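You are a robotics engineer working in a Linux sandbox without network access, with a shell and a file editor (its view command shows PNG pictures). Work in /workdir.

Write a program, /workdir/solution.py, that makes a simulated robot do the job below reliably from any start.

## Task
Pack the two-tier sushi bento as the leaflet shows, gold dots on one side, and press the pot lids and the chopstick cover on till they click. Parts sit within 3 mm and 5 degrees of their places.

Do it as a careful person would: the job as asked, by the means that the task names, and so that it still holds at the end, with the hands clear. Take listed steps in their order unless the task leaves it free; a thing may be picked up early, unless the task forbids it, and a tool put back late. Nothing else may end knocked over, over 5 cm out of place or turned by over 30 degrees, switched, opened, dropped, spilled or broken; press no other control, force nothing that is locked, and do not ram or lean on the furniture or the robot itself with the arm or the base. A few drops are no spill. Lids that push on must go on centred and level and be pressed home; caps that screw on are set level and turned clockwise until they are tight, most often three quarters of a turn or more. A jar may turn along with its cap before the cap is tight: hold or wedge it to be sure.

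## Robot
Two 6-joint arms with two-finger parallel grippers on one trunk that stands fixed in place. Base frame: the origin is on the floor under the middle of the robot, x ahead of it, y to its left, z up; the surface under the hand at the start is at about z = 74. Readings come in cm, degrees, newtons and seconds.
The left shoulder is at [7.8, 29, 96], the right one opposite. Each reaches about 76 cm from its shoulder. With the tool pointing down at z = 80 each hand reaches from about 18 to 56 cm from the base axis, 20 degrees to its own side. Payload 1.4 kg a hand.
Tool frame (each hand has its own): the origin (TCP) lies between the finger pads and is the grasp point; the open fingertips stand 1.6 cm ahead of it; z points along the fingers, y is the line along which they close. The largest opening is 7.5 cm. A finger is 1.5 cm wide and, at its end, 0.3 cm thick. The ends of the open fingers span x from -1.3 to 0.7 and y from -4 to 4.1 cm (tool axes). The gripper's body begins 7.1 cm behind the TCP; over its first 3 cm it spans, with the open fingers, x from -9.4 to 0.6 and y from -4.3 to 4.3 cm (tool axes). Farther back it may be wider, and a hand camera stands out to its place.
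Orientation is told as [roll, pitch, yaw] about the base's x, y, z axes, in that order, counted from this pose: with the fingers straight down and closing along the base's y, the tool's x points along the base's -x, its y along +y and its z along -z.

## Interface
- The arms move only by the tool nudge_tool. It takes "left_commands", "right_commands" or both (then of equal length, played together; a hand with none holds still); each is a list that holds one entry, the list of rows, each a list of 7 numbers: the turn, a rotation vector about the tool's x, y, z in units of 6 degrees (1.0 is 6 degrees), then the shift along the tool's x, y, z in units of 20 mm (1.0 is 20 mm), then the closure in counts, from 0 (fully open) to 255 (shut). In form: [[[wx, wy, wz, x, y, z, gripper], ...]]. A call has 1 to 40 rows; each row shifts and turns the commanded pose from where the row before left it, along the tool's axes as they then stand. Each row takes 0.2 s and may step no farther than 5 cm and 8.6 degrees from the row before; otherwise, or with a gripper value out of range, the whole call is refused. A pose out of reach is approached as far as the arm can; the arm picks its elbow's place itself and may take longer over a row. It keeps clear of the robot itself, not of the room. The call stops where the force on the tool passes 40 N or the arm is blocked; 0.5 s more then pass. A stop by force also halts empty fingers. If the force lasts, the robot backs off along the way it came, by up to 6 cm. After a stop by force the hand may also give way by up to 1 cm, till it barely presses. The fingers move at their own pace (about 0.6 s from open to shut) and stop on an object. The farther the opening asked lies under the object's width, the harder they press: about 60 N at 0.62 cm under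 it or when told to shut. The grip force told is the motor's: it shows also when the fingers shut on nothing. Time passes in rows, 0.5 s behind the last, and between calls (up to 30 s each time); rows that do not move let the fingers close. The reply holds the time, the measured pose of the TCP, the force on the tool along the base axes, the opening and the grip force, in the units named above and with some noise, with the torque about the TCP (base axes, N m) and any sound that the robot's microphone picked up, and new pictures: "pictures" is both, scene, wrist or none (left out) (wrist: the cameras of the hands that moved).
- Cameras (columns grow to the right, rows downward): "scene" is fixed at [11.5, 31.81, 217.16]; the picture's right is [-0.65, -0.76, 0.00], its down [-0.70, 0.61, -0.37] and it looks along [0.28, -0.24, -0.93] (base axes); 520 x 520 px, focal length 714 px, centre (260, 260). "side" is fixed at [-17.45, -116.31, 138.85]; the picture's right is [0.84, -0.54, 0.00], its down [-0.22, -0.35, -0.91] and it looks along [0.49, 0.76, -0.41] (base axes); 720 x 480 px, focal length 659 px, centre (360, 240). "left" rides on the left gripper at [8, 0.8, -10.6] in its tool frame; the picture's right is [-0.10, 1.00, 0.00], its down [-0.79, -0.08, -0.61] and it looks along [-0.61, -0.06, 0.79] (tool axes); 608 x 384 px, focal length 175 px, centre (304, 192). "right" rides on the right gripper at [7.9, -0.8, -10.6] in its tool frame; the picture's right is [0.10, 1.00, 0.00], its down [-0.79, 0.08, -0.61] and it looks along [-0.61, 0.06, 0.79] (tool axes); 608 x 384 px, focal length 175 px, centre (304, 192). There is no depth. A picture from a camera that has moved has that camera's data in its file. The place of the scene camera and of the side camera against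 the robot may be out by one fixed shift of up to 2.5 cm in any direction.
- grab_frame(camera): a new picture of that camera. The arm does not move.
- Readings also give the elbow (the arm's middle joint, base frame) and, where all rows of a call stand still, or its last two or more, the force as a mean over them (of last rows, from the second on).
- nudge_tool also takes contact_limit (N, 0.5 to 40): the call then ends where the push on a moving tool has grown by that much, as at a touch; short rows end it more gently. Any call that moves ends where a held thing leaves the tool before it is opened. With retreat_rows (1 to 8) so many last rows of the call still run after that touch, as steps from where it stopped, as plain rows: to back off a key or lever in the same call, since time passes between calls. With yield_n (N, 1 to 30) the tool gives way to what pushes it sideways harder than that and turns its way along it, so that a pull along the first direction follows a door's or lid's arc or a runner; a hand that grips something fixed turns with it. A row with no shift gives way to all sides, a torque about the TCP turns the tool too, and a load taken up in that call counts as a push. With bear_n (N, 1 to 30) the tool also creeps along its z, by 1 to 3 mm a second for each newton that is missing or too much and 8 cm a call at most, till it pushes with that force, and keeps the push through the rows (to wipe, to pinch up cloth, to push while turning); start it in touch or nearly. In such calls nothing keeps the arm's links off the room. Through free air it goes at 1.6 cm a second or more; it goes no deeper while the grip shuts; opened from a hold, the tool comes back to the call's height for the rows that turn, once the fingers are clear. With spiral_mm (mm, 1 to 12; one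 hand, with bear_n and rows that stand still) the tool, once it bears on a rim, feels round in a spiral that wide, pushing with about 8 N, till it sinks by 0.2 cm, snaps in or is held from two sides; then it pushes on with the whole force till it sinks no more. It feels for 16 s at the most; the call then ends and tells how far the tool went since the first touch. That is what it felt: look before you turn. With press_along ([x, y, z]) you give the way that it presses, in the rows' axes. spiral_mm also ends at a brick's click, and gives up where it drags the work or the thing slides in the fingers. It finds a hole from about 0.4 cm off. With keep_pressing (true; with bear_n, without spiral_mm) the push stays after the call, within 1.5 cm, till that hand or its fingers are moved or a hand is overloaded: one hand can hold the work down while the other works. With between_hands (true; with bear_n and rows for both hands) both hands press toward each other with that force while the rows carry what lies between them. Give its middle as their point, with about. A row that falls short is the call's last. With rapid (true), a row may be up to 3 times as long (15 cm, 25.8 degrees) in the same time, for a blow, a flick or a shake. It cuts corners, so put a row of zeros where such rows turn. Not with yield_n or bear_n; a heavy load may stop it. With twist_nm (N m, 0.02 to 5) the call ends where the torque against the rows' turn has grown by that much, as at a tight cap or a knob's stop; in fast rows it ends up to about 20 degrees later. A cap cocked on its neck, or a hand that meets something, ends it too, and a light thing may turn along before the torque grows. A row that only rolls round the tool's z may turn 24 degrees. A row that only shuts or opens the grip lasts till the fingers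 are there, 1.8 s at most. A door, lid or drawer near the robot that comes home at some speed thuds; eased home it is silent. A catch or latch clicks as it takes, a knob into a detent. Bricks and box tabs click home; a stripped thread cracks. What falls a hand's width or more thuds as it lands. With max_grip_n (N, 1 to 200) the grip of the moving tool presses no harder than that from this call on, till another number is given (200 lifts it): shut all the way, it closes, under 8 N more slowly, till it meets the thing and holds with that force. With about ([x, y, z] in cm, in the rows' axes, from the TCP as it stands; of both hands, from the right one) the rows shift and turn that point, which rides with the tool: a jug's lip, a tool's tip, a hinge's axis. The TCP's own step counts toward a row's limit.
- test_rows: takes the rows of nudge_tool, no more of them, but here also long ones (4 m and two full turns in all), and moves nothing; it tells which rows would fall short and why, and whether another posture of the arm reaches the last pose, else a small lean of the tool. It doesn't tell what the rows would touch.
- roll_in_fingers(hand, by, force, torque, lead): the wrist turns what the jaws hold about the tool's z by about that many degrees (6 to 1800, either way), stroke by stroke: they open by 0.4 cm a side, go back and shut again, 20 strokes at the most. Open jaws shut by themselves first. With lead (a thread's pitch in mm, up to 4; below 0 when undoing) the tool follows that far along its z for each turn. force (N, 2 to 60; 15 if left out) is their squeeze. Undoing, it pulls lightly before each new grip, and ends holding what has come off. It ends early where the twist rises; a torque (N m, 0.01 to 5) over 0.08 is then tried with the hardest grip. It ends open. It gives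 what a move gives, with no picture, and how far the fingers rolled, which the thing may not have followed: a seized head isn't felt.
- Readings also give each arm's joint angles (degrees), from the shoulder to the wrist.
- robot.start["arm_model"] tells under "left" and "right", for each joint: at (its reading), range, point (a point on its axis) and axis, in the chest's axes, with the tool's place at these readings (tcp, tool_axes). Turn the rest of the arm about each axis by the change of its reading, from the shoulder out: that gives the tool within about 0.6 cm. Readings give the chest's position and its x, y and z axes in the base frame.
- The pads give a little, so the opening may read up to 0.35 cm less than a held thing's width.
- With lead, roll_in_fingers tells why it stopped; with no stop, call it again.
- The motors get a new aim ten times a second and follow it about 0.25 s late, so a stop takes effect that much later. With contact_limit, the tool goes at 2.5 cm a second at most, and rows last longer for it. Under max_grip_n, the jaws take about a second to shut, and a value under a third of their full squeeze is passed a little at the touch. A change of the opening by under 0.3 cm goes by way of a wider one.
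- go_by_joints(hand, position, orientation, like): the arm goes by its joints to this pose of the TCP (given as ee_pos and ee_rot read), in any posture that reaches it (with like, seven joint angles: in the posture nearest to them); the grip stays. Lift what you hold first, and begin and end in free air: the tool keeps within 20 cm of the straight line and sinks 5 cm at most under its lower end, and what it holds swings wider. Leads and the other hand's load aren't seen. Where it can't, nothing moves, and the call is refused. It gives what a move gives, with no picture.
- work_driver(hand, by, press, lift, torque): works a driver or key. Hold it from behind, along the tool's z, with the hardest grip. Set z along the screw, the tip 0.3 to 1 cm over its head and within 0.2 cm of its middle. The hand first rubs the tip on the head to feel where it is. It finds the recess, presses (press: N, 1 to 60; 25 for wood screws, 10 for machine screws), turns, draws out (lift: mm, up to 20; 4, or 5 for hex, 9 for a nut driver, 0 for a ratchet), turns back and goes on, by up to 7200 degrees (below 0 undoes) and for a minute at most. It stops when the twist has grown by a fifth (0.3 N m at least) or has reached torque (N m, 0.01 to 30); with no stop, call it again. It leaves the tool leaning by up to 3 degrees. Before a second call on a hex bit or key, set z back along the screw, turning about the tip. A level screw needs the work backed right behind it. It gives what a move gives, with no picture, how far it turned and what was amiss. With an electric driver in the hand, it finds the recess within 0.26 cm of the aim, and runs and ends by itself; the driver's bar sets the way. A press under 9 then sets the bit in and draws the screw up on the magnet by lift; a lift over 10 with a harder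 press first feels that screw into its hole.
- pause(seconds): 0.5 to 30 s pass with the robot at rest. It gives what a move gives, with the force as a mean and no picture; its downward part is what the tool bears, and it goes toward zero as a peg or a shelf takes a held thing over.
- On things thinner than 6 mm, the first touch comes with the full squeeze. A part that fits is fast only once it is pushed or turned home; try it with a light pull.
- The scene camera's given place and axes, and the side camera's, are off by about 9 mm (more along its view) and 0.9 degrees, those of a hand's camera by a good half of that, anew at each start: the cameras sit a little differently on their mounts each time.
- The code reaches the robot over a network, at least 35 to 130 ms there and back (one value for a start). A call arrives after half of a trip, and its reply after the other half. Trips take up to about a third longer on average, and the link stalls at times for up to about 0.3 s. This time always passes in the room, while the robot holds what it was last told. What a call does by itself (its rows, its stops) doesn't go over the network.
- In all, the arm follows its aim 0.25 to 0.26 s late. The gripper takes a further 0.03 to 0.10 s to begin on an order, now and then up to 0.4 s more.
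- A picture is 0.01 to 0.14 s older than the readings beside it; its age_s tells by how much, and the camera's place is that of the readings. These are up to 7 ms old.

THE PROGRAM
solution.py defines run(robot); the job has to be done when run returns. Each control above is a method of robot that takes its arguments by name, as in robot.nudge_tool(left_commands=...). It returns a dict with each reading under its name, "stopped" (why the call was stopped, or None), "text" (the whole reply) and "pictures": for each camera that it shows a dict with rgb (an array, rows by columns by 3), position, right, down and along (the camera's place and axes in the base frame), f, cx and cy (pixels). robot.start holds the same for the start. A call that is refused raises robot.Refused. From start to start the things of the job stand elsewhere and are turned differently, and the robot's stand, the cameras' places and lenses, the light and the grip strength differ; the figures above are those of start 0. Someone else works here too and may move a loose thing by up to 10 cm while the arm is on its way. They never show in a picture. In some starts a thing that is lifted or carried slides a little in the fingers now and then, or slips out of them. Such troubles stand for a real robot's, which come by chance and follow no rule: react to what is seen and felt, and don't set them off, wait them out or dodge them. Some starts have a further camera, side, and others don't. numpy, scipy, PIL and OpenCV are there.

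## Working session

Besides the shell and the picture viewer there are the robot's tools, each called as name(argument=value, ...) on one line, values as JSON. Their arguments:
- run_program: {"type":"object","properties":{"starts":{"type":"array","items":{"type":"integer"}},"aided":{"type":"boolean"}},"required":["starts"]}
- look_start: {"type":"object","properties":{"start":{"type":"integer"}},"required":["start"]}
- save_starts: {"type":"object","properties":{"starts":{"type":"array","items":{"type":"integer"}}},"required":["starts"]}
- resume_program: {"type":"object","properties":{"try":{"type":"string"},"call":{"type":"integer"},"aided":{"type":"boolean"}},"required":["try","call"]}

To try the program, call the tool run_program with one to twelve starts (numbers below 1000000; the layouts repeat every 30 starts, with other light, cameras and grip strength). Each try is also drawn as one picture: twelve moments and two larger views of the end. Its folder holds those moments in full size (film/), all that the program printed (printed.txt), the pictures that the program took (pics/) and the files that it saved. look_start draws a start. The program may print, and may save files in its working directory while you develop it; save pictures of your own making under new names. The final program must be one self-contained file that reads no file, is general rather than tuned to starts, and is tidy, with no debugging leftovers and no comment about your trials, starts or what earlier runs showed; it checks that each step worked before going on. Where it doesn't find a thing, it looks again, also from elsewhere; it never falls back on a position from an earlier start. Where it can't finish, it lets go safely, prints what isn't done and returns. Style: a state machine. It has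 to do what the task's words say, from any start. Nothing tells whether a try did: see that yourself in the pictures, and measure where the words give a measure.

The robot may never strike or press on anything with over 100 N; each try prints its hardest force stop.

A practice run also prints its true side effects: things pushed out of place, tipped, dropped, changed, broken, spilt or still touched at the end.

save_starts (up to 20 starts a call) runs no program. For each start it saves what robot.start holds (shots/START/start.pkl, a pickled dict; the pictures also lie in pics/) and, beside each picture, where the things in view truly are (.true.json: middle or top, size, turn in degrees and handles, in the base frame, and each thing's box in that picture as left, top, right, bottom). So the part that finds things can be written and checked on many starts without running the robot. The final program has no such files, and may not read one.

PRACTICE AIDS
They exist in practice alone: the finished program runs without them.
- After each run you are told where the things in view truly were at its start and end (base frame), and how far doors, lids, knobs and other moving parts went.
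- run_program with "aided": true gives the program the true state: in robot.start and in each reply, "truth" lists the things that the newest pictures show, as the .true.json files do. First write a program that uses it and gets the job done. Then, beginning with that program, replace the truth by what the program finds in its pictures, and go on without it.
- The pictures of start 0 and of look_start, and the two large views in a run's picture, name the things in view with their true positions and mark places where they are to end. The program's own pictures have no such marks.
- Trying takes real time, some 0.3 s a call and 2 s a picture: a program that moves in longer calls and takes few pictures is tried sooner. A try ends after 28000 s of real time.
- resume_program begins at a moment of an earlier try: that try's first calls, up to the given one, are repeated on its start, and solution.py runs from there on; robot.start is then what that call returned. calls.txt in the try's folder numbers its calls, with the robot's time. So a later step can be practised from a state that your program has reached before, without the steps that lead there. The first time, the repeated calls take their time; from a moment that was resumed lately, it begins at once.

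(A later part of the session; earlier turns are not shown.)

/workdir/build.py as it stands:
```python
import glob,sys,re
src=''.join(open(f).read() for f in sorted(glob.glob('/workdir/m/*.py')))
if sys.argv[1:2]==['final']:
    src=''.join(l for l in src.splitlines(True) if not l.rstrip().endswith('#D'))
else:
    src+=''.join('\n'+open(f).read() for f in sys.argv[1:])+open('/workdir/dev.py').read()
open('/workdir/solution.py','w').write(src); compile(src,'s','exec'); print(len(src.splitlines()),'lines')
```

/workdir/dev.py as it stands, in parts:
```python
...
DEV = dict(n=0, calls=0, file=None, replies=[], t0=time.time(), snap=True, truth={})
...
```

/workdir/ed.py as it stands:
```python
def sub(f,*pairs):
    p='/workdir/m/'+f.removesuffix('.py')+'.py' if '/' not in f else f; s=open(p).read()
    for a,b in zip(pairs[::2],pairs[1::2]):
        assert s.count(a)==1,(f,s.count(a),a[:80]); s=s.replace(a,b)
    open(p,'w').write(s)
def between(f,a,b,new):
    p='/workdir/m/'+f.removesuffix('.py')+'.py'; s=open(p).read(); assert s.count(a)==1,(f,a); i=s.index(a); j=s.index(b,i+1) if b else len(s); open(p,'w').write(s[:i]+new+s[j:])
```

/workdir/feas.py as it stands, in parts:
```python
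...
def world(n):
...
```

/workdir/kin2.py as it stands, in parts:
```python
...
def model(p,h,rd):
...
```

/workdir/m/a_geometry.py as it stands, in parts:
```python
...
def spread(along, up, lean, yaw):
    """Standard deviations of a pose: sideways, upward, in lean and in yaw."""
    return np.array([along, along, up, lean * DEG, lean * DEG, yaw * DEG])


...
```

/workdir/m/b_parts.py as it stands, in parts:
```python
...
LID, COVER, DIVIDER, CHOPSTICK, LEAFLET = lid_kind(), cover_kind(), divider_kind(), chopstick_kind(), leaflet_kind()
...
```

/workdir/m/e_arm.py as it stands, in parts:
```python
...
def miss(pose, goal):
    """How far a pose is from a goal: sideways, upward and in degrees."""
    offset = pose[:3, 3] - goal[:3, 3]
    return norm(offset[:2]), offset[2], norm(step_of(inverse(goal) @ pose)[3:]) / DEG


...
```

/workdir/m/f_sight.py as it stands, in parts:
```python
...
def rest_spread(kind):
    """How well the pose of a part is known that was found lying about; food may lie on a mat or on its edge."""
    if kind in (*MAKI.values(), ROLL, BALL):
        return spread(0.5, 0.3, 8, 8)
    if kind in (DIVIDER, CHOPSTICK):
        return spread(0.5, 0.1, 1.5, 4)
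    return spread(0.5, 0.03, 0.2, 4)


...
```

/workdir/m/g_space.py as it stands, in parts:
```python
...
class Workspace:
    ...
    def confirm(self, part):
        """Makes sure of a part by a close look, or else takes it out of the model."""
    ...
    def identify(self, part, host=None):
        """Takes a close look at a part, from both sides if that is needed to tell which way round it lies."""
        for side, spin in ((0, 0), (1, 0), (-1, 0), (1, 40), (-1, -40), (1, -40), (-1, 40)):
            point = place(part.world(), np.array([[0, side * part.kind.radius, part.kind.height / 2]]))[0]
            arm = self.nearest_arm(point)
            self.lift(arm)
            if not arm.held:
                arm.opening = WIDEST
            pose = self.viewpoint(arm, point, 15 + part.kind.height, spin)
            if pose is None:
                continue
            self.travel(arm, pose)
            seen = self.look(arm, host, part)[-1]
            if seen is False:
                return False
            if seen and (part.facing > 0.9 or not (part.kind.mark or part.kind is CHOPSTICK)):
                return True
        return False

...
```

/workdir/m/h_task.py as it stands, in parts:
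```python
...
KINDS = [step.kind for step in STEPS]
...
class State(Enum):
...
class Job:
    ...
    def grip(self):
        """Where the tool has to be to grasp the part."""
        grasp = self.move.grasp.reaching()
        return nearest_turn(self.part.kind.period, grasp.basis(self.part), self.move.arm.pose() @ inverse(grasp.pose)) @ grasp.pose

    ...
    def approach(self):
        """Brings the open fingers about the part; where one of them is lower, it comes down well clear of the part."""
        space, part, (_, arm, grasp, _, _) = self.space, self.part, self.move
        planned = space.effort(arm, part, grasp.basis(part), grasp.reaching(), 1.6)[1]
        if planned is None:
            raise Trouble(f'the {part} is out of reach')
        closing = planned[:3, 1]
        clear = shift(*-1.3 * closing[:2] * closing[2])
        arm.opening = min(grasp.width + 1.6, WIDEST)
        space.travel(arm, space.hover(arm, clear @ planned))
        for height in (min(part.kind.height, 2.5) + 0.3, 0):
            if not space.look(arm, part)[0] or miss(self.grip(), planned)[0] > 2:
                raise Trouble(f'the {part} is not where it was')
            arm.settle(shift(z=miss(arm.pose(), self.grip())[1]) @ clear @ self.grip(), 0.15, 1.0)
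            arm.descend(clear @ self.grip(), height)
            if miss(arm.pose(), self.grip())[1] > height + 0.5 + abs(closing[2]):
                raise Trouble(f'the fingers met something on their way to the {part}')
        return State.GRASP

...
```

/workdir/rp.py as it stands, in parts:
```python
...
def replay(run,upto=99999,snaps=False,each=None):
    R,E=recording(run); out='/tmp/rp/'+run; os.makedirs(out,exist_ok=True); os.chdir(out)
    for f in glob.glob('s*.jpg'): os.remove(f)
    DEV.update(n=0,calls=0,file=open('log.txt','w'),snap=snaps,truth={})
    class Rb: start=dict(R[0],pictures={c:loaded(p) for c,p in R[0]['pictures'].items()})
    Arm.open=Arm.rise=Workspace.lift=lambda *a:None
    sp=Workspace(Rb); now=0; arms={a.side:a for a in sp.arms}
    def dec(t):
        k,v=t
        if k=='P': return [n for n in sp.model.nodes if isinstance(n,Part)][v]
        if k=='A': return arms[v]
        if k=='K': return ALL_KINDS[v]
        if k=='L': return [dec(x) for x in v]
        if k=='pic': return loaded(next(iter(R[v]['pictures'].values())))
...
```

View /workdir/v/a.png

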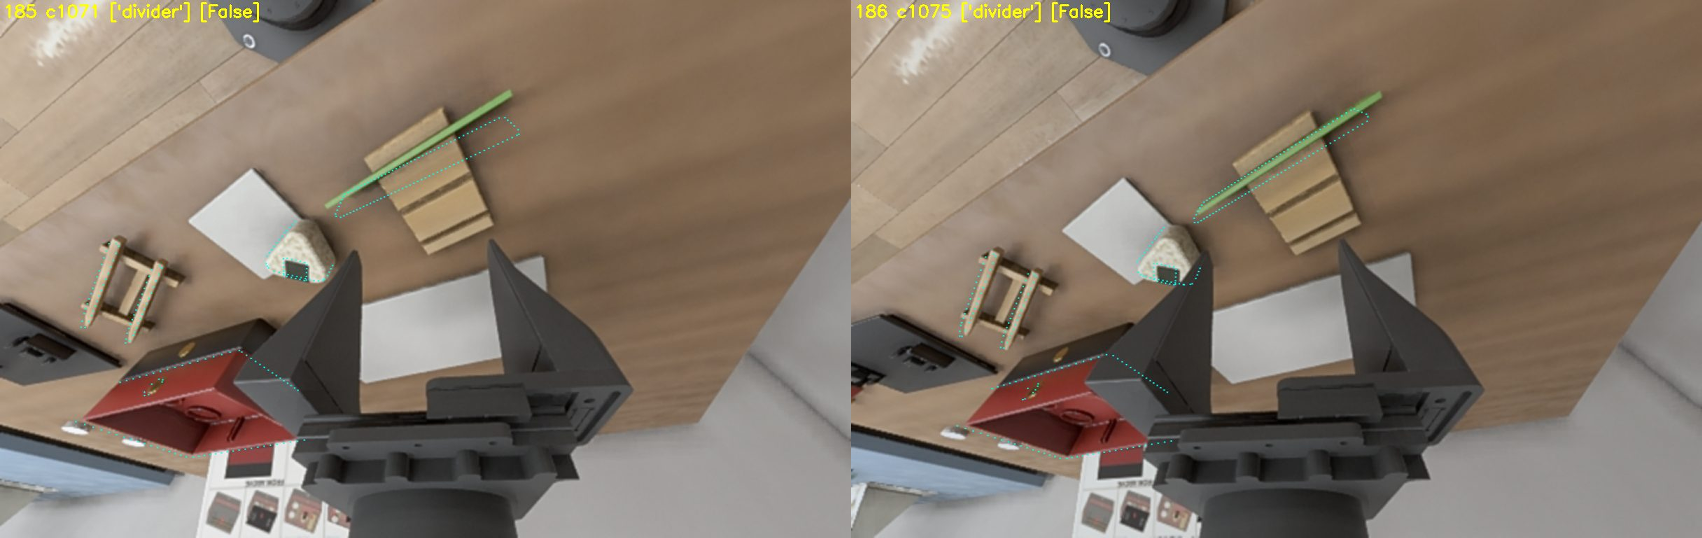

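```bash
cd /workdir && export OMP_NUM_THREADS=1 && sed -i 's/Arm.open=Arm.rise=Workspace.lift=/Arm.open=Arm.rise=Arm.ease=Workspace.lift=/' rp.py && sed -n 3032,3061p runs/023_start18/log.txt | cut -c1-160; grep -n "TRUTH divider" runs/023_start18/log.txt | cut -c1-100 | awk 'NR%6==0' | head -20
```

```text
1068 STATE LOCATE 20 divider real 1359
1068   route 0.3 0 0
1069   swing right 35 [-85.55 -19.93 104.97  84.66   0.28   0.45] lead [0.11 0.17 0.01]
1069   route 0.3 0 0
1070   swing left 20 [-17.18  37.13  77.06  62.27  -1.21   1.48] lead [-0.03 -0.1   0.22]
1071     match divider 100 0.09 chi 6 blur 2.2 [ 0.06  0.28 -0.14  0.54  0.24  0.85]
1071     match divider 97 0.52 chi 20 blur 4.7 [ -0.51   0.34  -0.05 -13.1    0.3    4.48]
1071     match divider 98 0.56 chi 2 blur 14.0 [ -1.23   0.25  -0.03 -14.89   8.66   3.18]
1071     match divider 99 0.53 chi 1 blur 36.5 [-0.57  0.74  0.02 -9.63  0.83  4.68]
1071   snap 185 ['divider'] [False]
1071     TRUTH divider [ 1.17 -0.05 -0.03] yaw -4.8 lean 5.7/9
1071 TROUBLE the divider is not where it was
1071 STATE RECOVER 20 divider real 1366
1071   route 0.3 0 0
1072   swing left 24 [-84.46 -19.62 105.43  83.89  -0.17   0.16] lead [-0.14  0.31  0.3 ]
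1073     match black tier 0 0.00 chi 0 blur 0.9 [0. 0. 0. 0. 0. 0.]
1073     match lid 51 1.00 chi 0 blur 0.9 [ 0.01  0.03 -0.01 -0.   -0.04 -0.02]
1073     match chopstick cover 71 0.89 chi 0 blur 0.8 [-0.02 -0.02 -0.08  0.03  0.05 -0.02]
1073 found divider [ 0.36 38.64 18.94 96.  ]
1073 STATE CHOOSE 20 divider real 1369
1073 STATE LOCATE 20 divider real 1369
1073   route 0.3 0 0
1074   swing left 23 [-19.    35.92  78.66  61.7   -1.11   1.4 ] lead [0.07 0.06 0.13]
1075     match divider 98 0.37 chi 2 blur 9.4 [-0.19  0.19 -0.02 -2.13  0.22  1.33]
1075     match divider 98 0.50 chi 1 blur 10.2 [ 0.21  0.17 -0.07 -4.12 -1.11  1.21]
1075     match divider 98 0.60 chi 0 blur 16.6 [ 0.65  0.18 -0.01 -4.87  6.09 -0.13]
1075     match divider 95 0.62 chi 3 blur 37.5 [ 0.92  0.1  -0.35 -5.32 17.57 -2.63]
1075   snap 186 ['divider'] [False]
1075     TRUTH divider [ 0.54 -0.76  0.05] yaw -1.0 lean 0.0/9
1075 TROUBLE the divider is not where it was
244:  71     TRUTH divider [0.27 0.01 0.04] yaw 0.7 lean 0.7/2 rel [ 0.37 -0.02  0.04]
333:  97     TRUTH divider [0.29 0.11 0.1 ] yaw 0.8 lean 0.1/1 rel [ 0.37 -0.01  0.1 ]
446: 147     TRUTH divider [ 0.29  0.25 -0.03] yaw 0.4 lean 4.8/0
517: 175     TRUTH divider [-0.01  0.03  0.06] yaw -0.2 lean 6.2/7
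633: 223     TRUTH divider [ 0.   -0.12  0.11] yaw -0.1 lean 4.3/0
3151:1106     TRUTH divider [ 0.32 -0.76  0.05] yaw -1.0 lean 0.0/9
```

```bash
cd /workdir && export OMP_NUM_THREADS=1 && python - <<'EOF'
from ed import *
sub('f_sight', """    if kind in (DIVIDER, CHOPSTICK):
        return spread(0.5, 0.1, 1.5, 4)
""", """    if kind in (DIVIDER, CHOPSTICK):
        return spread(0.5, 0.1, 1.5, 4) * [1, 1, 1, 3 if kind is DIVIDER else 1, 1, 1]
""")
sub('g_space', """        \"\"\"Takes a close look at a part, from both sides if that is needed to tell which way round it lies.\"\"\"
        for side, spin""", """        \"\"\"Takes a close look at a part, and from other sides if it is not made out or to tell which way round it lies.\"\"\"
        misses = 0
        for side, spin""", """            if seen is False:
                return False
            if seen and (part.facing""", """            misses += seen is False
            if misses > (2 if part.kind is DIVIDER else 1):
                return False
            if seen and (part.facing""")
EOF
grep -n -B32 -A3 "TROUBLE the avocado maki meets" runs/023_start21/log.txt | grep -v match | cut -c1-150 | tail -30; grep -n -B12 "TROUBLE.*out of reach" runs/023_start23/log.txt | cut -c1-260 | tail -14;  grep -n -B12 "TROUBLE the chopstick is not" runs/023_start23/log.txt | cut -c1-200 | tail -14
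```

```text
1485- 510   snap 101 ['avocado maki'] [True]
1486- 510     TRUTH avocado maki [0.07 0.26 0.1 ] yaw 0.0 lean 1.2/0
1487- 510     settle [ 0.34  0.11  0.01  0.08  0.59 -0.02] [-0.08 -0.09 -0.16]
1488- 511     settle [-0.26 -0.04 -0.06 -0.14 -0.36  0.18] [-0.05 -0.09 -0.13]
1489- 512     settle [ 0.16 -0.06  0.08 -0.24  0.31 -0.1 ] [-0.17 -0.01 -0.16]
1490- 513     settle [ 0.16 -0.02  0.14  0.23  0.32  0.1 ] [-0.06 -0.02  0.02]
1491- 514     settle [ 0.09  0.05  0.18 -0.03  0.    0.19] [-0.    0.01  0.21]
1492- 515     settle [ 0.29  0.03  0.02 -0.17  0.77 -0.18] [ 0.06 -0.01  0.3 ]
1493- 516     settle [-0.06 -0.    0.06 -0.05 -0.13 -0.18] [ 0.19 -0.03  0.38]
1494- 517 width 3.45 3.6 5.9 [-0.22  0.02 -0.01  0.01 -0.62 -0.  ]
1495- 518     rise [-0.08 -0.08  0.62]
1496- 519     rise [-0.04  0.04  1.96]
1500- 520   snap 102 ['avocado maki'] [True]
1501- 520     TRUTH avocado maki [0.17 0.33 0.11] yaw 0.0 lean 1.2/0
1502- 520 in hand [ 0.04  0.02 -0.   -0.11  0.62  0.02]
1503- 520 STATE LAY_ASIDE 20 avocado maki real 847
1504- 521   route 0.3 0 4
1505- 522   swing left 17 [-34.16  27.19 100.39  34.65  -0.74   3.3 ] lead [-0.26 -0.06 -0.19]
1506- 522     settle [-0.13  0.18  0.04  0.   -0.13 -0.47] [-0.26 -0.06 -0.19]
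1507- 523     settle [ 0.14 -0.09  0.14 -0.2  -0.03  0.2 ] [-0.13 -0.01 -0.01]
1508- 524     descend 2.87 aside 0.25 held 0.34 -0.24 [0.2, 0.2, -0.4]
1509- 525     descend 2.55 aside 0.31 held 0.10 -0.05 [0.6, 0.6, 0.1]
1510- 526     descend 1.90 aside 0.13 held 0.20 -0.20 [-1.0, 0.9, 0.0]
1511- 527     descend 1.42 aside 0.10 held 0.12 0.02 [-0.2, 0.6, 0.1]
1512- 528     descend 1.36 aside 0.12 held 0.12 0.44 [-0.4, -0.1, 2.5]
1513- 529     descend 1.28 aside 0.16 held 0.26 0.87 [-0.7, 0.8, 5.0]
1514: 530 TROUBLE the avocado maki meets something on its way down
1515- 530 STATE RECOVER 20 avocado maki real 860
1516- 530 STATE PUT_BACK 20 avocado maki real 860
1517- 531   route 0.3 0 4
2368- 817     settle [ 0.06 -0.    0.12  0.14 -0.17  0.13] [ 0.01 -0.09  0.18]
2369- 818 width 0.2 0.3 51.6 [ 0.06 -0.02  0.11  0.04 -0.17 -0.03]
2370- 819     rise [-0.11 -0.32  0.12]
2371- 820     rise [ 0.14 -0.11  2.47]
2372- 821     match divider 33 0.94 chi 0 blur 3.9 [0.01 0.04 0.02 0.22 0.14 0.01]
2373- 821     match rice paper roll 0 0.00 chi 0 blur 2.6 [0. 0. 0. 0. 0. 0.]
2374- 821   snap 152 ['divider'] [True]
2375- 821     TRUTH divider [-0.09  0.45 -0.03] yaw 0.5 lean 1.6/1
2376- 821 in hand [-0.09  0.03 -0.12 -0.18  0.3   0.11]
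2377- 821 STATE CARRY 20 divider real 1179
2378- 822   route 0.3 0 10
2379- 823 REPLY None [] {'right hand out of reach, approached as far as the arm can': 'row 2 (row 2: the arm would meet the other arm; short by 2.2 cm and 0.0 degrees)'}
2380: 823 TROUBLE the right arm stopped: right hand out of reach, approached as far as the arm can
4859-1529   snap 284 ['chopstick'] [True]
4860-1529   route 0.3 0 0
4861-1530   swing right 19 [ 4.89 47.37 54.63 45.18 -1.76 37.16] lead [ 0.02 -0.32 -0.22]
4862-1531     match chopstick 93 0.67 chi 2 blur 2.6 [ 0.21 -0.16  0.2  -0.22 -0.07  0.  ]
4863-1531     match black tier 0 0.00 chi 0 blur 1.0 [0. 0. 0. 0. 0. 0.]
4864-1531     match lid 7 0.00 chi 0 blur 1.0 [-0.    0.01 -0.    0.01  0.01 -0.01]
4865-1531     match red tier 4 0.98 chi 0 blur 1.0 [ 0.07 -0.05 -0.01 -0.03 -0.04 -0.05]
4866-1531     match chopstick cover 76 0.87 chi 10 blur 0.9 [-0.13  0.2  -0.12  0.19  0.3   0.2 ]
4867-1531     match chopstick cover 77 0.93 chi 2 blur 2.5 [-0.21  0.27 -0.09  0.01  0.15  0.16]
4868-1531     match divider 0 0.00 chi 0 blur 1.0 [0. 0. 0. 0. 0. 0.]
4869-1531     match chopstick 0 0.00 chi 0 blur 1.3 [0. 0. 0. 0. 0. 0.]
4870-1531   snap 285 ['chopstick'] [True]
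4871:1531 TROUBLE the chopstick is not where it was
```

```bash
cd /workdir && python - <<'EOF'
from ed import *
sub('h_task', "miss(self.grip(), planned)[0] > 2:", "miss(self.grip(), planned)[0] > 2.5:")
EOF
cat x_last.py x_short.py x_skip.py
```

```text
def hook(job, state):
    if state.name == 'CHOOSE' and not any(job.placed):
        for i in list(range(8)) + list(range(9, 16)): job.placed[i] = True
    return state
PATIENCE = 3
PATIENCE = 4


def hook(job, state):
    if state.name == 'CHOOSE' and not any(job.placed):
        for i in range(8): job.placed[i] = True
    if state.name == 'FINISH' and not all(job.placed) and not any(a.held for a in job.space.arms) and not job.step.kind.large:
        log('SKIP', job.step.kind.name); job.placed[job.index] = job.part or True
        return State.CHOOSE
    return state
```

```bash
cd /workdir && cat > x_q.py <<'EOF'


def hook(job, state):
    if state.name == 'CHOOSE' and not any(job.placed):
        for i in list(range(8)) + list(range(9, 16)) + [17, 18]: job.placed[i] = True
        far = lambda p: min(math.dist(p.world()[:2, 3], a.foot) for a in job.space.arms)
        DEV['todo'] = [p for p in job.model.parts if p.kind.spots and not p.kind.large and far(p) > 70.5]
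    if DEV.get('todo') is not None and state.name in ('CHOOSE', 'PLAN') and (DEV['todo'] or DEV.get('busy')):
        DEV['busy'] = False
        while DEV['todo']:
            job.part = DEV['todo'].pop(); job.index = KINDS.index(job.part.kind)
            if job.part in job.model.parts and job.space.confirm(job.part):
                DEV['busy'] = True; return State.DRAW_NEARER
        return State.CHOOSE
    return state
PATIENCE = 3
EOF
python build.py x_q.py
```

```text
2445 lines
```

run_program(starts=[1,2,13,18], aided=true)

```text
start 1: the program ran to its end; ended at 663 s after 345 calls; force stops 0; side effects: none; picture: runs/026_start1/film.png
truly, at the start (base frame, cm): black bento tier middle [52.4, -19.8, 76.1], turned -87.0 degrees; red bento tier middle [61.4, -43.2, 76.4], turned -88.0 degrees; bento divider middle [38.0, 20.6, 75.9], turned -90.0 degrees; bento divider middle [41.2, 20.6, 75.9], turned -90.0 degrees; bento divider middle [44.4, 20.6, 75.9], turned -90.0 degrees; carrot maki middle [77.8, 9.6, 75.3], turned 16.0 degrees; carrot maki middle [55.6, 31.5, 75.3], turned -49.0 degrees; avocado maki middle [50.1, 4.1, 75.8], turned 178.0 degrees; avocado maki middle [60.7, 9.3, 75.9], turned 47.0 degrees; cabbage maki middle [69.5, 29.2, 75.3], turned -71.0 degrees; cabbage maki middle [73.2, 15.5, 75.3], turned 90.0 degrees; rice paper roll middle [40.9, 8.6, 75.5], turned 89.0 degrees; rice ball middle [38.9, -4.3, 75.8], turned 166.0 degrees; peanut sauce pot middle [34.0, -59.0, 75.1], turned 57.0 degrees; chilli sauce pot middle [44.1, -62.6, 75.1], turned -35.0 degrees; bento lid middle [42.8, -43.0, 75.2], turned -92.0 degrees
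truly, at the end (base frame, cm): black bento tier middle [52.4, -19.8, 76.1], turned -87.0 degrees; red bento tier middle [52.5, -19.7, 80.0], turned -87.0 degrees; bento divider middle [38.0, 20.6, 75.9], turned -90.0 degrees; bento divider middle [41.2, 20.6, 75.9], turned -90.0 degrees; bento divider middle [44.4, 20.6, 75.9], turned -90.0 degrees; carrot maki middle [78.0, 9.8, 75.3], turned 16.0 degrees; carrot maki middle [55.6, 31.5, 75.3], turned -49.0 degrees; avocado maki middle [50.1, 4.1, 75.8], turned 178.0 degrees; avocado maki middle [60.7, 9.3, 75.9], turned 47.0 degrees; cabbage maki middle [69.5, 29.2, 75.3], turned -71.0 degrees; cabbage maki middle [73.2, 15.5, 75.3], turned 90.0 degrees; rice paper roll middle [40.9, 8.6, 75.5], turned 89.0 degrees; rice ball middle [38.9, -4.3, 75.8], turned 166.0 degrees; peanut sauce pot middle [34.0, -59.0, 75.1], turned 57.0 degrees; chilli sauce pot middle [44.1, -62.6, 75.1], turned -35.0 degrees; bento lid middle [52.5, -19.7, 83.0], turned 92.0 degrees

start 2: the program ran to its end; ended at 554 s after 297 calls; force stops 0; side effects: none; picture: runs/026_start2/film.png
truly, at the start (base frame, cm): black bento tier middle [52.9, -24.9, 76.1], turned -90.0 degrees; red bento tier middle [64.2, -48.0, 76.4], turned -84.0 degrees; bento divider middle [37.3, 12.8, 75.9], turned -103.0 degrees; bento divider middle [40.4, 12.1, 75.9], turned -103.0 degrees; bento divider middle [43.6, 11.4, 75.9], turned -103.0 degrees; carrot maki middle [51.2, -10.4, 75.9], turned 5.0 degrees; carrot maki middle [59.1, -8.1, 75.9], turned 33.0 degrees; avocado maki middle [53.5, 21.6, 75.3], turned 156.0 degrees; avocado maki middle [74.1, 17.7, 75.3], turned 60.0 degrees; cabbage maki middle [53.0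, 13.2, 75.9], turned 27.0 degrees; cabbage maki middle [69.6, -1.1, 75.3], turned -3.0 degrees; rice paper roll middle [48.5, -1.4, 75.8], turned 56.0 degrees; rice ball middle [36.2, -5.4, 75.6], turned 49.0 degrees; peanut sauce pot middle [39.1, -73.0, 75.1], turned -47.0 degrees; chilli sauce pot middle [60.7, -69.8, 75.1], turned 101.0 degrees; bento lid middle [41.9, -49.9, 75.2], turned -172.0 degrees
truly, at the end (base frame, cm): black bento tier middle [52.9, -24.9, 76.1], turned -90.0 degrees; red bento tier middle [52.9, -24.9, 80.0], turned -90.0 degrees; bento divider middle [37.3, 12.8, 75.9], turned -103.0 degrees; bento divider middle [40.4, 12.1, 75.9], turned -103.0 degrees; bento divider middle [43.6, 11.4, 75.9], turned -103.0 degrees; carrot maki middle [51.2, -10.4, 75.9], turned 5.0 degrees; carrot maki middle [59.1, -8.1, 75.9], turned 33.0 degrees; avocado maki middle [53.5, 21.6, 75.3], turned 156.0 degrees; avocado maki middle [74.1, 17.7, 75.3], turned 60.0 degrees; cabbage maki middle [53.0, 13.2, 75.9], turned 27.0 degrees; cabbage maki middle [69.6, -1.1, 75.3], turned -3.0 degrees; rice paper roll middle [48.5, -1.4, 75.8], turned 56.0 degrees; rice ball middle [36.2, -5.4, 75.6], turned 49.0 degrees; peanut sauce pot middle [39.1, -73.0, 75.1], turned -47.0 degrees; chilli sauce pot middle [60.7, -69.8, 75.1], turned 101.0 degrees; bento lid middle [52.9, -24.8, 83.0], turned -90.0 degrees

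start 13: the program ran to its end; ended at 470 s after 252 calls; force stops 0; side effects: none; picture: runs/026_start13/film.png
truly, at the start (base frame, cm): black bento tier middle [47.4, -27.0, 76.1], turned -94.0 degrees; red bento tier middle [58.5, -51.3, 76.4], turned -79.0 degrees; bento divider middle [32.8, 11.0, 75.9], turned -90.0 degrees; bento divider middle [36.0, 11.0, 75.9], turned -90.0 degrees; bento divider middle [39.2, 11.0, 75.9], turned -90.0 degrees; carrot maki middle [45.2, 14.8, 75.6], turned 76.0 degrees; carrot maki middle [60.2, -8.4, 75.9], turned -30.0 degrees; avocado maki middle [59.5, -1.4, 75.9], turned 81.0 degrees; avocado maki middle [53.6, -8.5, 75.9], turned 44.0 degrees; cabbage maki middle [76.0, 5.4, 75.3], turned 22.0 degrees; cabbage maki middle [29.1, -5.0, 75.3], turned -171.0 degrees; rice paper roll middle [28.2, 3.9, 75.5], turned 180.0 degrees; rice ball middle [40.9, -8.4, 75.7], turned -69.0 degrees; peanut sauce pot middle [31.1, -65.9, 75.1], turned -44.0 degrees; chilli sauce pot middle [68.2, -68.5, 75.1], turned 161.0 degrees; bento lid middle [41.6, -49.6, 75.2], turned -90.0 degrees
truly, at the end (base frame, cm): black bento tier middle [47.4, -27.0, 76.1], turned -94.0 degrees; red bento tier middle [47.5, -26.9, 80.0], turned -94.0 degrees; bento divider middle [32.8, 11.0, 75.9], turned -90.0 degrees; bento divider middle [36.0, 11.0, 75.9], turned -90.0 degrees; bento divider middle [39.2, 11.0, 75.9], turned -90.0 degrees; carrot maki middle [45.2, 14.8, 75.6], turned 76.0 degrees; carrot maki middle [60.2, -8.4, 75.9], turned -30.0 degrees; avocado maki middle [59.5, -1.4, 75.9], turned 81.0 degrees; avocado maki middle [53.6, -8.5, 75.9], turned 44.0 degrees; cabbage maki middle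 [76.0, 6.0, 75.3], turned 22.0 degrees; cabbage maki middle [29.1, -5.0, 75.3], turned -171.0 degrees; rice paper roll middle [28.2, 3.9, 75.5], turned 180.0 degrees; rice ball middle [40.9, -8.4, 75.7], turned -69.0 degrees; peanut sauce pot middle [31.1, -65.9, 75.1], turned -44.0 degrees; chilli sauce pot middle [68.2, -68.5, 75.1], turned 161.0 degrees; bento lid middle [47.6, -26.9, 83.0], turned 86.0 degrees

start 18: the program ran to its end; ended at 644 s after 338 calls; force stops 0; side effects: none; picture: runs/026_start18/film.png
truly, at the start (base frame, cm): black bento tier middle [54.5, -13.9, 76.1], turned -91.0 degrees; red bento tier middle [58.3, -42.8, 76.4], turned -94.0 degrees; bento divider middle [39.0, 20.1, 75.9], turned -88.0 degrees; bento divider middle [42.2, 20.3, 75.9], turned -88.0 degrees; bento divider middle [45.4, 20.4, 75.9], turned -88.0 degrees; carrot maki middle [61.8, 0.4, 75.9], turned -43.0 degrees; carrot maki middle [52.9, 13.3, 75.9], turned -66.0 degrees; avocado maki middle [53.5, 4.6, 75.9], turned -180.0 degrees; avocado maki middle [74.6, 22.1, 75.3], turned 50.0 degrees; cabbage maki middle [56.2, 35.0, 75.3], turned -126.0 degrees; cabbage maki middle [57.2, 21.3, 75.9], turned 148.0 degrees; rice paper roll middle [77.1, 13.1, 75.5], turned -173.0 degrees; rice ball middle [41.4, 8.2, 75.8], turned 50.0 degrees; peanut sauce pot middle [42.1, -64.8, 75.1], turned -41.0 degrees; chilli sauce pot middle [40.8, -57.8, 75.1], turned 96.0 degrees; bento lid middle [40.1, -38.3, 75.2], turned -97.0 degrees
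truly, at the end (base frame, cm): black bento tier middle [54.5, -13.9, 76.1], turned -91.0 degrees; red bento tier middle [54.5, -14.0, 80.0], turned -90.0 degrees; bento divider middle [39.0, 20.1, 75.9], turned -88.0 degrees; bento divider middle [42.2, 20.3, 75.9], turned -88.0 degrees; bento divider middle [45.4, 20.4, 75.9], turned -88.0 degrees; carrot maki middle [61.8, 0.4, 75.9], turned -43.0 degrees; carrot maki middle [52.9, 13.3, 75.9], turned -66.0 degrees; avocado maki middle [53.5, 4.6, 75.9], turned -180.0 degrees; avocado maki middle [74.6, 22.1, 75.3], turned 50.0 degrees; cabbage maki middle [56.2, 35.0, 75.3], turned -126.0 degrees; cabbage maki middle [57.2, 21.3, 75.9], turned 148.0 degrees; rice paper roll middle [78.4, 15.8, 75.5], turned -171.0 degrees; rice ball middle [41.4, 8.2, 75.8], turned 50.0 degrees; peanut sauce pot middle [42.1, -64.8, 75.1], turned -41.0 degrees; chilli sauce pot middle [40.8, -57.8, 75.1], turned 96.0 degrees; bento lid middle [54.4, -14.0, 83.0], turned 90.0 degrees
```

```bash
cd /workdir; for n in 1 13 2 18; do echo == $n; grep -E "TROUBLE|drag|STATE (DRAW|PRESS|FINISH)|^ *[0-9]+ move|Traceback|Error|REPLY" runs/026_start$n/log.txt | cut -c1-170 | head -48; done
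```

```text
== 1
  49 drag 13 [-15.68  88.57  24.76  -2.32  12.9  100.12] [-0.42 -0.28  3.5 ] [-7.24 10.94  0.  ]
  75   dragged [-0.17 -0.29 -0.16] [ 0.08 -0.08 -0.01] [-1.1, -0.4, 4.0]
  77   dragged [ 0.02  0.65 -0.25] [0. 0. 0.] [0.0, -0.2, 5.3]
  83 TROUBLE the carrot maki does not come nearer
  88 move red tier right 1.1 black tier [  0.05  -6.62   4.4    7.81  -0.   178.9 ]
 143 move lid right 2.9 red tier [  6.05  -0.     2.8    7.81  -0.   178.9 ]
 195 STATE DRAW_NEARER 20 chopstick cover real 319
 195 drag 17 [ -6.81  59.93  58.9   25.92  11.52 -72.91] [ 0.15 -8.59  3.39] [-11.4  -21.22   0.  ]
 222   dragged [-0.05  0.16 -0.33] [ 0.07  0.14 -0.  ] [0.6, 0.5, 4.6]
 224   dragged [-0.14  0.55 -0.36] [ 0.12  0.06 -0.  ] [-1.3, 1.4, 4.0]
 226   dragged [-0.12  0.21 -0.35] [ 0.34  0.07 -0.  ] [-0.2, 1.8, 3.6]
 228   dragged [-0.05  0.62 -0.24] [ 0.47 -0.   -0.  ] [-0.6, 1.5, 3.1]
 230   dragged [-0.04  0.57 -0.16] [ 0.41 -0.01 -0.  ] [-1.3, 1.9, 4.2]
 232   dragged [ 0.03  0.23 -0.18] [ 0.28  0.02 -0.  ] [-1.0, 2.1, 4.0]
 234   dragged [ 0.04  0.49 -0.13] [ 0.08 -0.01 -0.  ] [-0.7, 0.6, 3.9]
 236   dragged [ 0.04  0.54 -0.12] [-0.02  0.02 -0.  ] [-1.0, 1.8, 4.1]
 238   dragged [ 0.18  0.41 -0.15] [-0.12  0.03 -0.  ] [-1.2, 1.3, 4.8]
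 240   dragged [ 0.48  0.26 -0.2 ] [ 0.41 -0.03 -0.  ] [1.7, 0.5, 5.2]
 242   dragged [ 0.48  0.26 -0.21] [ 0.47 -0.02 -0.  ] [2.0, 0.4, 4.9]
 244   dragged [ 0.51  0.18 -0.21] [ 0.46 -0.   -0.  ] [2.5, -0.1, 4.0]
 246   dragged [ 0.61  0.25 -0.24] [ 0.51  0.   -0.  ] [1.9, -0.2, 4.7]
 255 STATE DRAW_NEARER 20 chopstick cover real 419
 255 drag 5 [-14.21  55.38  65.17  22.13  -4.19  55.03] [-2.61 -7.92  3.39] [-8.22 -0.27  0.  ]
 277   dragged [0.91 0.28 0.03] [ 0.51  0.02 -0.  ] [1.9, 0.8, 5.0]
 279   dragged [0.71 0.01 0.02] [ 0.71 -0.16 -0.  ] [2.2, 0.0, 5.3]
 281   dragged [ 0.78  0.15 -0.1 ] [ 0.58 -0.18 -0.  ] [1.2, 0.0, 4.7]
 283   dragged [ 0.63  0.07 -0.12] [ 0.62 -0.22 -0.  ] [0.8, -0.3, 4.6]
 289 move chopstick cover right 2.4 lid [0.05 0.   2.1  0.   4.97 0.  ]
 335 REPLY None [] {'heard': 'snap'}
 344 STATE FINISH 20 chopstick cover real 541
== 13
  48 TROUBLE the chilli pot is out of reach
  53 drag 15 [-19.14  97.75  14.79  -5.45  13.49  93.25] [-0.51 -0.25  3.29] [-7.65 15.63  0.  ]
  73 REPLY stopped in row 7 (left hand): the arm was blocked (hand on something outside); the commanded pose is now the measured one [] {'stopped in row 7 (left hand)': '
  73 TROUBLE the left arm stopped: stopped in row 7 (left hand): the arm was blocked (hand on something outside); the commanded pose is now the measured one
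  81 move red tier right 0.7 black tier [ -9.87  -0.16   4.38  11.71 -11.71  88.98]
 135 move lid right 2.8 red tier [  6.05  -0.     2.8    7.81  -0.   178.9 ]
 197 move chopstick cover right 11.0 lid [ 3.95  0.    2.1   0.   -4.97  0.  ]
 241 REPLY None [] {'heard': 'snap'}
 251 STATE FINISH 20 chopstick cover real 386
== 2
  48 move red tier right 2.2 black tier [ -9.87  -2.25   4.34  19.51 -19.51  87.98]
 100 move lid right 2.7 red tier [  6.05  -0.     2.8    7.81  -0.   178.9 ]
 151 STATE DRAW_NEARER 20 chopstick cover real 247
 151 drag 16 [-11.85  76.5   23.07  52.18  35.11  12.6 ] [-0.76 -9.15  3.25] [-14.08 -21.67   0.  ]
 172   dragged [0.2  0.74 0.07] [0.12 0.22 0.  ] [-0.5, 1.7, 3.4]
 174   dragged [0.26 0.11 0.1 ] [ 0.33  0.15 -0.  ] [-0.6, 1.9, 4.9]
 176   dragged [0.14 0.39 0.1 ] [0.27 0.14 0.  ] [0.8, 0.9, 4.5]
 178   dragged [0.54 0.2  0.07] [0.33 0.02 0.  ] [1.9, 1.0, 4.5]
 180   dragged [0.34 0.32 0.09] [ 0.26  0.04 -0.  ] [2.1, 0.9, 4.2]
 182   dragged [0.27 0.26 0.09] [0.2  0.01 0.  ] [1.0, -0.3, 5.9]
 184   dragged [0.22 0.55 0.08] [0.05 0.02 0.  ] [-0.8, 1.3, 4.0]
 186   dragged [0.53 0.29 0.04] [ 0.25 -0.03  0.  ] [2.1, 0.8, 4.6]
 188   dragged [0.31 0.37 0.1 ] [0.35 0.02 0.  ] [0.0, 1.4, 4.6]
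 190   dragged [0.18 0.31 0.11] [ 0.24  0.04 -0.  ] [0.3, 2.0, 4.2]
 192   dragged [0.84 0.53 0.1 ] [ 0.43  0.14 -0.  ] [1.6, 0.6, 5.4]
 194   dragged [ 0.75 -0.04  0.11] [ 0.46 -0.08 -0.  ] [1.9, -0.9, 4.5]
 196   dragged [ 0.83 -0.08  0.1 ] [ 0.57 -0.12 -0.  ] [1.9, -0.9, 4.0]
 204 STATE DRAW_NEARER 20 chopstick cover real 349
 204 drag 5 [-20.76  54.63  67.44  23.31  -1.57  54.74] [-4.16 -7.33  3.39] [-8.89 -0.45  0.  ]
 225   dragged [ 0.92  0.02 -0.07] [ 0.31 -0.14 -0.  ] [2.4, 0.8, 5.2]
 227   dragged [ 0.83 -0.09 -0.07] [ 0.79 -0.4  -0.  ] [1.4, 0.7, 4.6]
 229   dragged [ 0.81 -0.02 -0.12] [ 0.59 -0.3  -0.  ] [1.7, 0.5, 3.7]
 231   dragged [ 0.67 -0.16 -0.05] [ 0.61 -0.19 -0.  ] [0.8, 0.1, 3.8]
 237 move chopstick cover right 2.2 lid [0.05 0.   2.1  0.   4.97 0.  ]
 287 REPLY None [] {'heard': 'snap'}
 296 STATE FINISH 20 chopstick cover real 478
== 18
  49 drag 33 [-12.99  78.54  43.56 -16.59 -15.29 -62.34] [-0.56  0.54  3.79] [-21.17  29.96   0.  ]
  68   dragged [ 0.09  0.02 -0.13] [-0.09  0.12 -0.02] [-2.1, -1.1, 3.9]
  70   dragged [ 0.31  0.25 -0.12] [ 0.04  0.07 -0.  ] [-0.2, -1.4, 4.6]
  72   dragged [ 0.23 -0.04 -0.11] [0. 0. 0.] [0.1, -0.9, 4.1]
  81 move red tier right 0.8 black tier [  0.05  -6.62   4.4    7.81  -0.   178.9 ]
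 132 move lid right 3.6 red tier [  6.05  -0.     2.8    7.81  -0.   178.9 ]
 191 STATE DRAW_NEARER 20 chopstick cover real 329
 191 drag 14 [ -0.51  59.32  60.86  24.15   2.74 -88.05] [-0.74 -8.47  3.39] [-11.53 -17.96   0.  ]
 214   dragged [ 0.32  0.42 -0.32] [0. 0. 0.] [0.0, 1.5, 4.4]
 216   dragged [ 0.37  0.69 -0.3 ] [0. 0. 0.] [1.4, 1.4, 4.2]
 218   dragged [ 0.34  0.31 -0.42] [ 0.46  0.38 -0.  ] [0.6, 0.9, 4.2]
 220   dragged [ 0.35  0.7  -0.17] [ 0.73 -0.13 -0.  ] [0.0, 0.9, 4.9]
 222   dragged [ 0.32  0.18 -0.2 ] [ 0.34  0.02 -0.  ] [0.0, 1.7, 4.2]
 224   dragged [ 0.81  0.53 -0.19] [ 0.51  0.07 -0.  ] [2.3, 1.3, 4.9]
 226   dragged [ 0.51  0.53 -0.2 ] [ 0.32  0.02 -0.  ] [-0.5, 1.5, 4.3]
 228   dragged [ 0.32  0.17 -0.22] [ 0.29 -0.03 -0.  ] [-1.0, 1.4, 2.7]
 230   dragged [ 0.87  0.48 -0.22] [ 0.41 -0.03 -0.  ] [2.0, 0.1, 4.0]
 232   dragged [ 0.86  0.28 -0.24] [ 0.59 -0.01 -0.  ] [1.7, 0.4, 4.6]
 241 STATE DRAW_NEARER 20 chopstick cover real 416
 241 drag 6 [-7.8  55.82 64.7  23.84 -2.81 54.55] [-3.55 -7.78  3.39] [-10.74  -0.61   0.  ]
 260   dragged [ 0.62  0.58 -0.12] [ 0.49 -0.04  0.  ] [2.4, 0.8, 4.3]
 262   dragged [ 0.71  0.58 -0.09] [ 0.59 -0.06  0.  ] [1.8, 0.5, 2.9]
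 264   dragged [ 0.79  0.45 -0.11] [ 0.62 -0.17  0.  ] [0.9, 0.3, 5.4]
 266   dragged [ 0.54  0.37 -0.1 ] [ 0.7  -0.24  0.  ] [2.0, -0.3, 3.1]
 268   dragged [ 0.66  0.29 -0.08] [ 0.63 -0.24  0.  ] [1.0, -0.4, 3.6]
 274 move chopstick cover right 2.5 lid [ -2.16   0.     2.08   0.   -14.92   0.  ]
 327 REPLY None [] {'heard': 'snap'}
 337 STATE FINISH 20 chopstick cover real 547
```

```bash
cd /workdir && sed -n '/STATE CHOOSE/,/STATE RECOVER/p' runs/026_start1/log.txt | head -90 | grep -v "match [^c]" | cut -c1-150; sed -n '/  53 drag/,/STATE RECOVER/p' runs/026_start13/log.txt | grep -v match | cut -c1-150 | head -40
```

```text
  46 STATE CHOOSE 20 None real 102
  46   route 0.3 0 0
  47   swing right 35 [-84.82 -19.66 104.61  84.84  -0.08   0.11] lead [-0.05  0.23 -0.07]
  47   route 0.3 0 0
  48   swing left 29 [-14.96  64.55  30.86  34.36  -1.23   3.83] lead [-0.08 -0.02 -0.22]
  49     match carrot maki 50 0.86 chi 4 blur 8.5 [ 0.49 -0.83 -0.8   0.41 -0.67  1.4 ]
  49     match cabbage maki 64 0.78 chi 1 blur 10.0 [ 0.56 -0.6  -0.34  0.23 -0.76 -0.14]
  49   snap 19 ['carrot maki'] [True]
  49     TRUTH carrot maki [ 0.8  -0.06  0.1 ] yaw -0.0 lean 1.3/0
  49 drag 13 [-15.68  88.57  24.76  -2.32  12.9  100.12] [-0.42 -0.28  3.5 ] [-7.24 10.94  0.  ]
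  50   route 0.3 0 14
  51   swing left 29 [-15.56  82.85  28.58  -0.88  12.61 100.  ] lead [-0.19  0.02 -0.59]
  52     match carrot maki 79 0.85 chi 1 blur 5.7 [-0.27  0.37 -0.17  0.11  0.49  2.6 ]
  52     match cabbage maki 47 0.75 chi 3 blur 1.6 [-0.27  0.07  0.14  0.24  0.44  0.17]
  52   snap 20 ['carrot maki'] [True]
  52     TRUTH carrot maki [0.71 0.03 0.06] yaw 0.0 lean 0.9/0
  52     settle [ 0.36 -0.16  0.39  0.34  0.43 -0.04] [-0.18  0.02 -0.58]
  53     settle [-0.09  1.02  0.13 -1.03 -0.2   0.27] [ 0.25 -0.04  1.37]
  54     settle [-0.03 -0.01  0.01 -0.04 -0.07  0.01] [ 0.21 -0.05  1.37]
  55     descend 3.88 aside 0.12 held 0.15 -0.09 [-3.3, 1.1, 1.5]
  56     descend 3.69 aside 0.11 held 0.14 0.01 [-1.2, 0.0, 0.6]
  57     descend 3.29 aside 0.06 held 0.09 0.03 [0.3, -0.2, 0.1]
  58     descend 2.92 aside 0.05 held 0.04 0.03 [-1.5, 0.5, 1.1]
  59     descend 2.32 aside 0.09 held 0.08 -0.20 [-0.6, 0.3, 0.3]
  60     descend 2.16 aside 0.07 held 0.06 0.24 [-1.4, 0.4, 0.4]
  61     descend 1.71 aside 0.03 held 0.08 0.19 [-0.4, 1.6, 0.7]
  62     descend 1.51 aside 0.08 held 0.08 0.01 [-0.5, -0.5, 0.7]
  63     match carrot maki 83 0.81 chi 0 blur 4.5 [ 0.04  0.19  0.02 -0.02  0.07  0.34]
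  63     match cabbage maki 19 0.78 chi 1 blur 0.8 [-0.03  0.01 -0.    0.1   0.17  0.34]
  63   snap 21 ['carrot maki'] [True]
  63     TRUTH carrot maki [0.71 0.04 0.05] yaw 0.0 lean 0.8/0
  63     settle [ 0.19 -0.02  0.06  0.11  0.15  0.04] [-0.18 -0.02 -0.33]
  64     settle [ 0.01  0.31  0.05 -0.49  0.01  0.19] [-0.02  0.    0.67]
  65     descend 1.21 aside 0.05 held 0.11 0.13 [-0.8, 0.0, 1.3]
  66     descend 0.29 aside 0.17 held 0.26 -0.41 [-2.0, 0.6, 0.6]
  67     descend 0.29 aside 0.14 held 0.13 -0.03 [-1.5, -0.6, 0.6]
  68     descend 0.01 aside 0.11 held 0.07 0.08 [-0.5, 0.7, 1.4]
  69     descend -0.03 aside 0.13 held 0.10 0.47 [-2.1, 0.5, 0.4]
  70     descend -0.02 aside 0.12 held 0.23 0.87 [-0.8, 0.8, 1.7]
  71     descend -0.05 aside 0.11 held 0.29 1.12 [-0.6, -0.2, 1.5]
  72     descend -0.06 aside 0.11 held 0.37 1.48 [-1.8, 0.0, 2.3]
  75     match carrot maki 59 0.72 chi 1 blur 6.0 [-0.   -0.13 -0.16  0.12  0.24 -0.5 ]
  75     match cabbage maki 13 0.77 chi 3 blur 2.1 [ 0.08  0.38  0.04  0.13 -0.04  0.25]
  75   snap 22 ['carrot maki'] [True]
  75     TRUTH carrot maki [0.84 0.72 0.04] yaw 0.0 lean 0.7/1
  75   dragged [-0.17 -0.29 -0.16] [ 0.08 -0.08 -0.01] [-1.1, -0.4, 4.0]
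  77     match carrot maki 60 0.27 chi 1 blur 5.8 [ 0.21 -0.29  0.03 -0.02 -0.04 -0.26]
  77     match carrot maki 59 0.24 chi 1 blur 8.1 [ 0.34 -0.22 -0.05 -0.51 -0.66 -1.31]
  77     match carrot maki 63 0.28 chi 1 blur 19.7 [ 0.68  0.   -0.08  1.24 -9.13 -7.66]
  77     match carrot maki 62 0.26 chi 0 blur 50.3 [  0.6   -0.05  -0.06   1.91  -7.21 -17.88]
  77     match cabbage maki 23 0.72 chi 2 blur 4.1 [ 0.04  0.49 -0.08  0.21  0.31  0.72]
  77   snap 23 ['carrot maki'] [False]
  77     TRUTH carrot maki [ 1.07  2.33 -0.46] yaw 0.0 lean 0.7/19
  77   dragged [ 0.02  0.65 -0.25] [0. 0. 0.] [0.0, -0.2, 5.3]
  79     rise [-0.14  0.02  0.16]
  80     rise [-0.04 -0.03  2.72]
  81   route 0.3 0 14
  82   swing left 30 [-13.11  68.54  23.58  38.01  -1.46   4.02] lead [-0.08  0.12 -0.59]
  83     match carrot maki 43 0.38 chi 0 blur 3.9 [-0.05 -0.01 -0.04  0.    0.04  0.08]
  83     match carrot maki 43 0.38 chi 1 blur 5.1 [-0.16 -0.24 -0.04 -3.05 -0.22 -0.18]
  83     match carrot maki 50 0.82 chi 3 blur 11.7 [-0.46 -2.62 -0.03 -0.28  0.12  4.01]
  83     match cabbage maki 67 0.75 chi 0 blur 3.2 [ 0.1   0.11 -0.01 -0.08 -0.22 -0.63]
  83     match cabbage maki 0 0.00 chi 0 blur 9.7 [0. 0. 0. 0. 0. 0.]
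  83   snap 24 ['carrot maki'] [True]
  83     TRUTH carrot maki [ 0.81  0.07 -0.  ] yaw -0.0 lean 0.5/0
  83 TROUBLE the carrot maki does not come nearer
  83 STATE RECOVER 20 carrot maki real 157
  85 STATE CHOOSE 20 carrot maki real 164
  85 STATE LOCATE 20 red tier real 164
  85   route 0.3 0 0
  86   swing left 21 [ 12.07 -35.01 112.02  87.79  -0.04  -0.16] lead [-0.08 -0.03 -0.  ]
  86   route 0.3 0 0
  87   swing right 32 [-13.24  58.6   31.57  64.15  -1.14  -1.95] lead [ 0.07 -0.1  -0.37]
  88     match chopstick cover 48 0.93 chi 2 blur 0.8 [ 0.01  0.09 -0.09  0.08  0.18  0.11]
  88   snap 25 ['red tier'] [True]
  88     TRUTH red tier [0.32 0.12 0.  ] yaw 0.0 lean 0.1/0
  88 STATE PLAN 20 red tier real 173
  88 move red tier right 1.1 black tier [  0.05  -6.62   4.4    7.81  -0.   178.9 ]
  88 STATE APPROACH 20 red tier real 173
  88   route 0.3 0 2
  89   swing right 23 [-12.08  58.74  38.15  82.62   3.48 102.03] lead [-0.04  0.08 -0.2 ]
  53 drag 15 [-19.14  97.75  14.79  -5.45  13.49  93.25] [-0.51 -0.25  3.29] [-7.65 15.63  0.  ]
  54   route 0.3 0 2
  55   swing left 23 [-18.9   89.64  24.15  -6.12  13.07  92.76] lead [ 0.03 -0.17  0.05]
  56   snap 21 ['cabbage maki'] [True]
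  56     TRUTH cabbage maki [ 0.93 -0.19 -0.1 ] yaw 0.0 lean 1.0/0
  56     settle [-0.01  0.06 -0.25 -0.5   0.19  0.57] [ 0.02 -0.17  0.  ]
  57     settle [-0.06  0.43  0.01 -0.34 -0.06  0.29] [ 0.06 -0.18  0.18]
  58     descend 2.46 aside 0.08 held 0.05 -0.16 [-0.2, 0.8, 0.8]
  59     descend 2.75 aside 0.14 held 0.11 0.51 [-0.7, 0.6, 0.2]
  60     descend 2.10 aside 0.18 held 0.19 0.25 [-3.9, 2.3, 1.1]
  61     descend 1.85 aside 0.10 held 0.09 0.16 [-0.8, 0.9, 0.9]
  62     descend 1.43 aside 0.08 held 0.11 0.08 [-0.3, -0.4, 0.0]
  63   snap 22 ['cabbage maki'] [True]
  63     TRUTH cabbage maki [ 0.99 -0.18 -0.1 ] yaw 0.0 lean 1.0/0
  63     settle [-0.01  0.02 -0.09 -0.01 -0.05 -0.14] [-0.06 -0.09 -0.3 ]
  64     descend 1.01 aside 0.03 held 0.02 -0.04 [1.6, -0.7, 0.0]
  65     descend 0.84 aside 0.10 held 0.11 0.23 [0.5, -0.1, 0.4]
  66     descend 0.43 aside 0.05 held 0.08 0.22 [0.5, 0.0, 0.1]
  67     descend -0.00 aside 0.11 held 0.05 -0.05 [0.5, -1.2, -0.7]
  68     descend -0.08 aside 0.07 held 0.15 0.28 [0.4, -0.7, 0.2]
  69     descend -0.08 aside 0.14 held 0.21 0.66 [-0.3, 0.4, 0.0]
  70     descend -0.74 aside 0.18 held 0.33 0.67 [0.9, 0.4, 0.9]
  71     descend -0.16 aside 0.20 held 0.46 1.41 [-2.7, 0.8, 1.9]
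  73 REPLY stopped in row 7 (left hand): the arm was blocked (hand on something outside); the commanded pose is now the measured one [] {'stopped in r
  73 TROUBLE the left arm stopped: stopped in row 7 (left hand): the arm was blocked (hand on something outside); the commanded pose is now the measur
  73 STATE RECOVER 20 cabbage maki real 144
```

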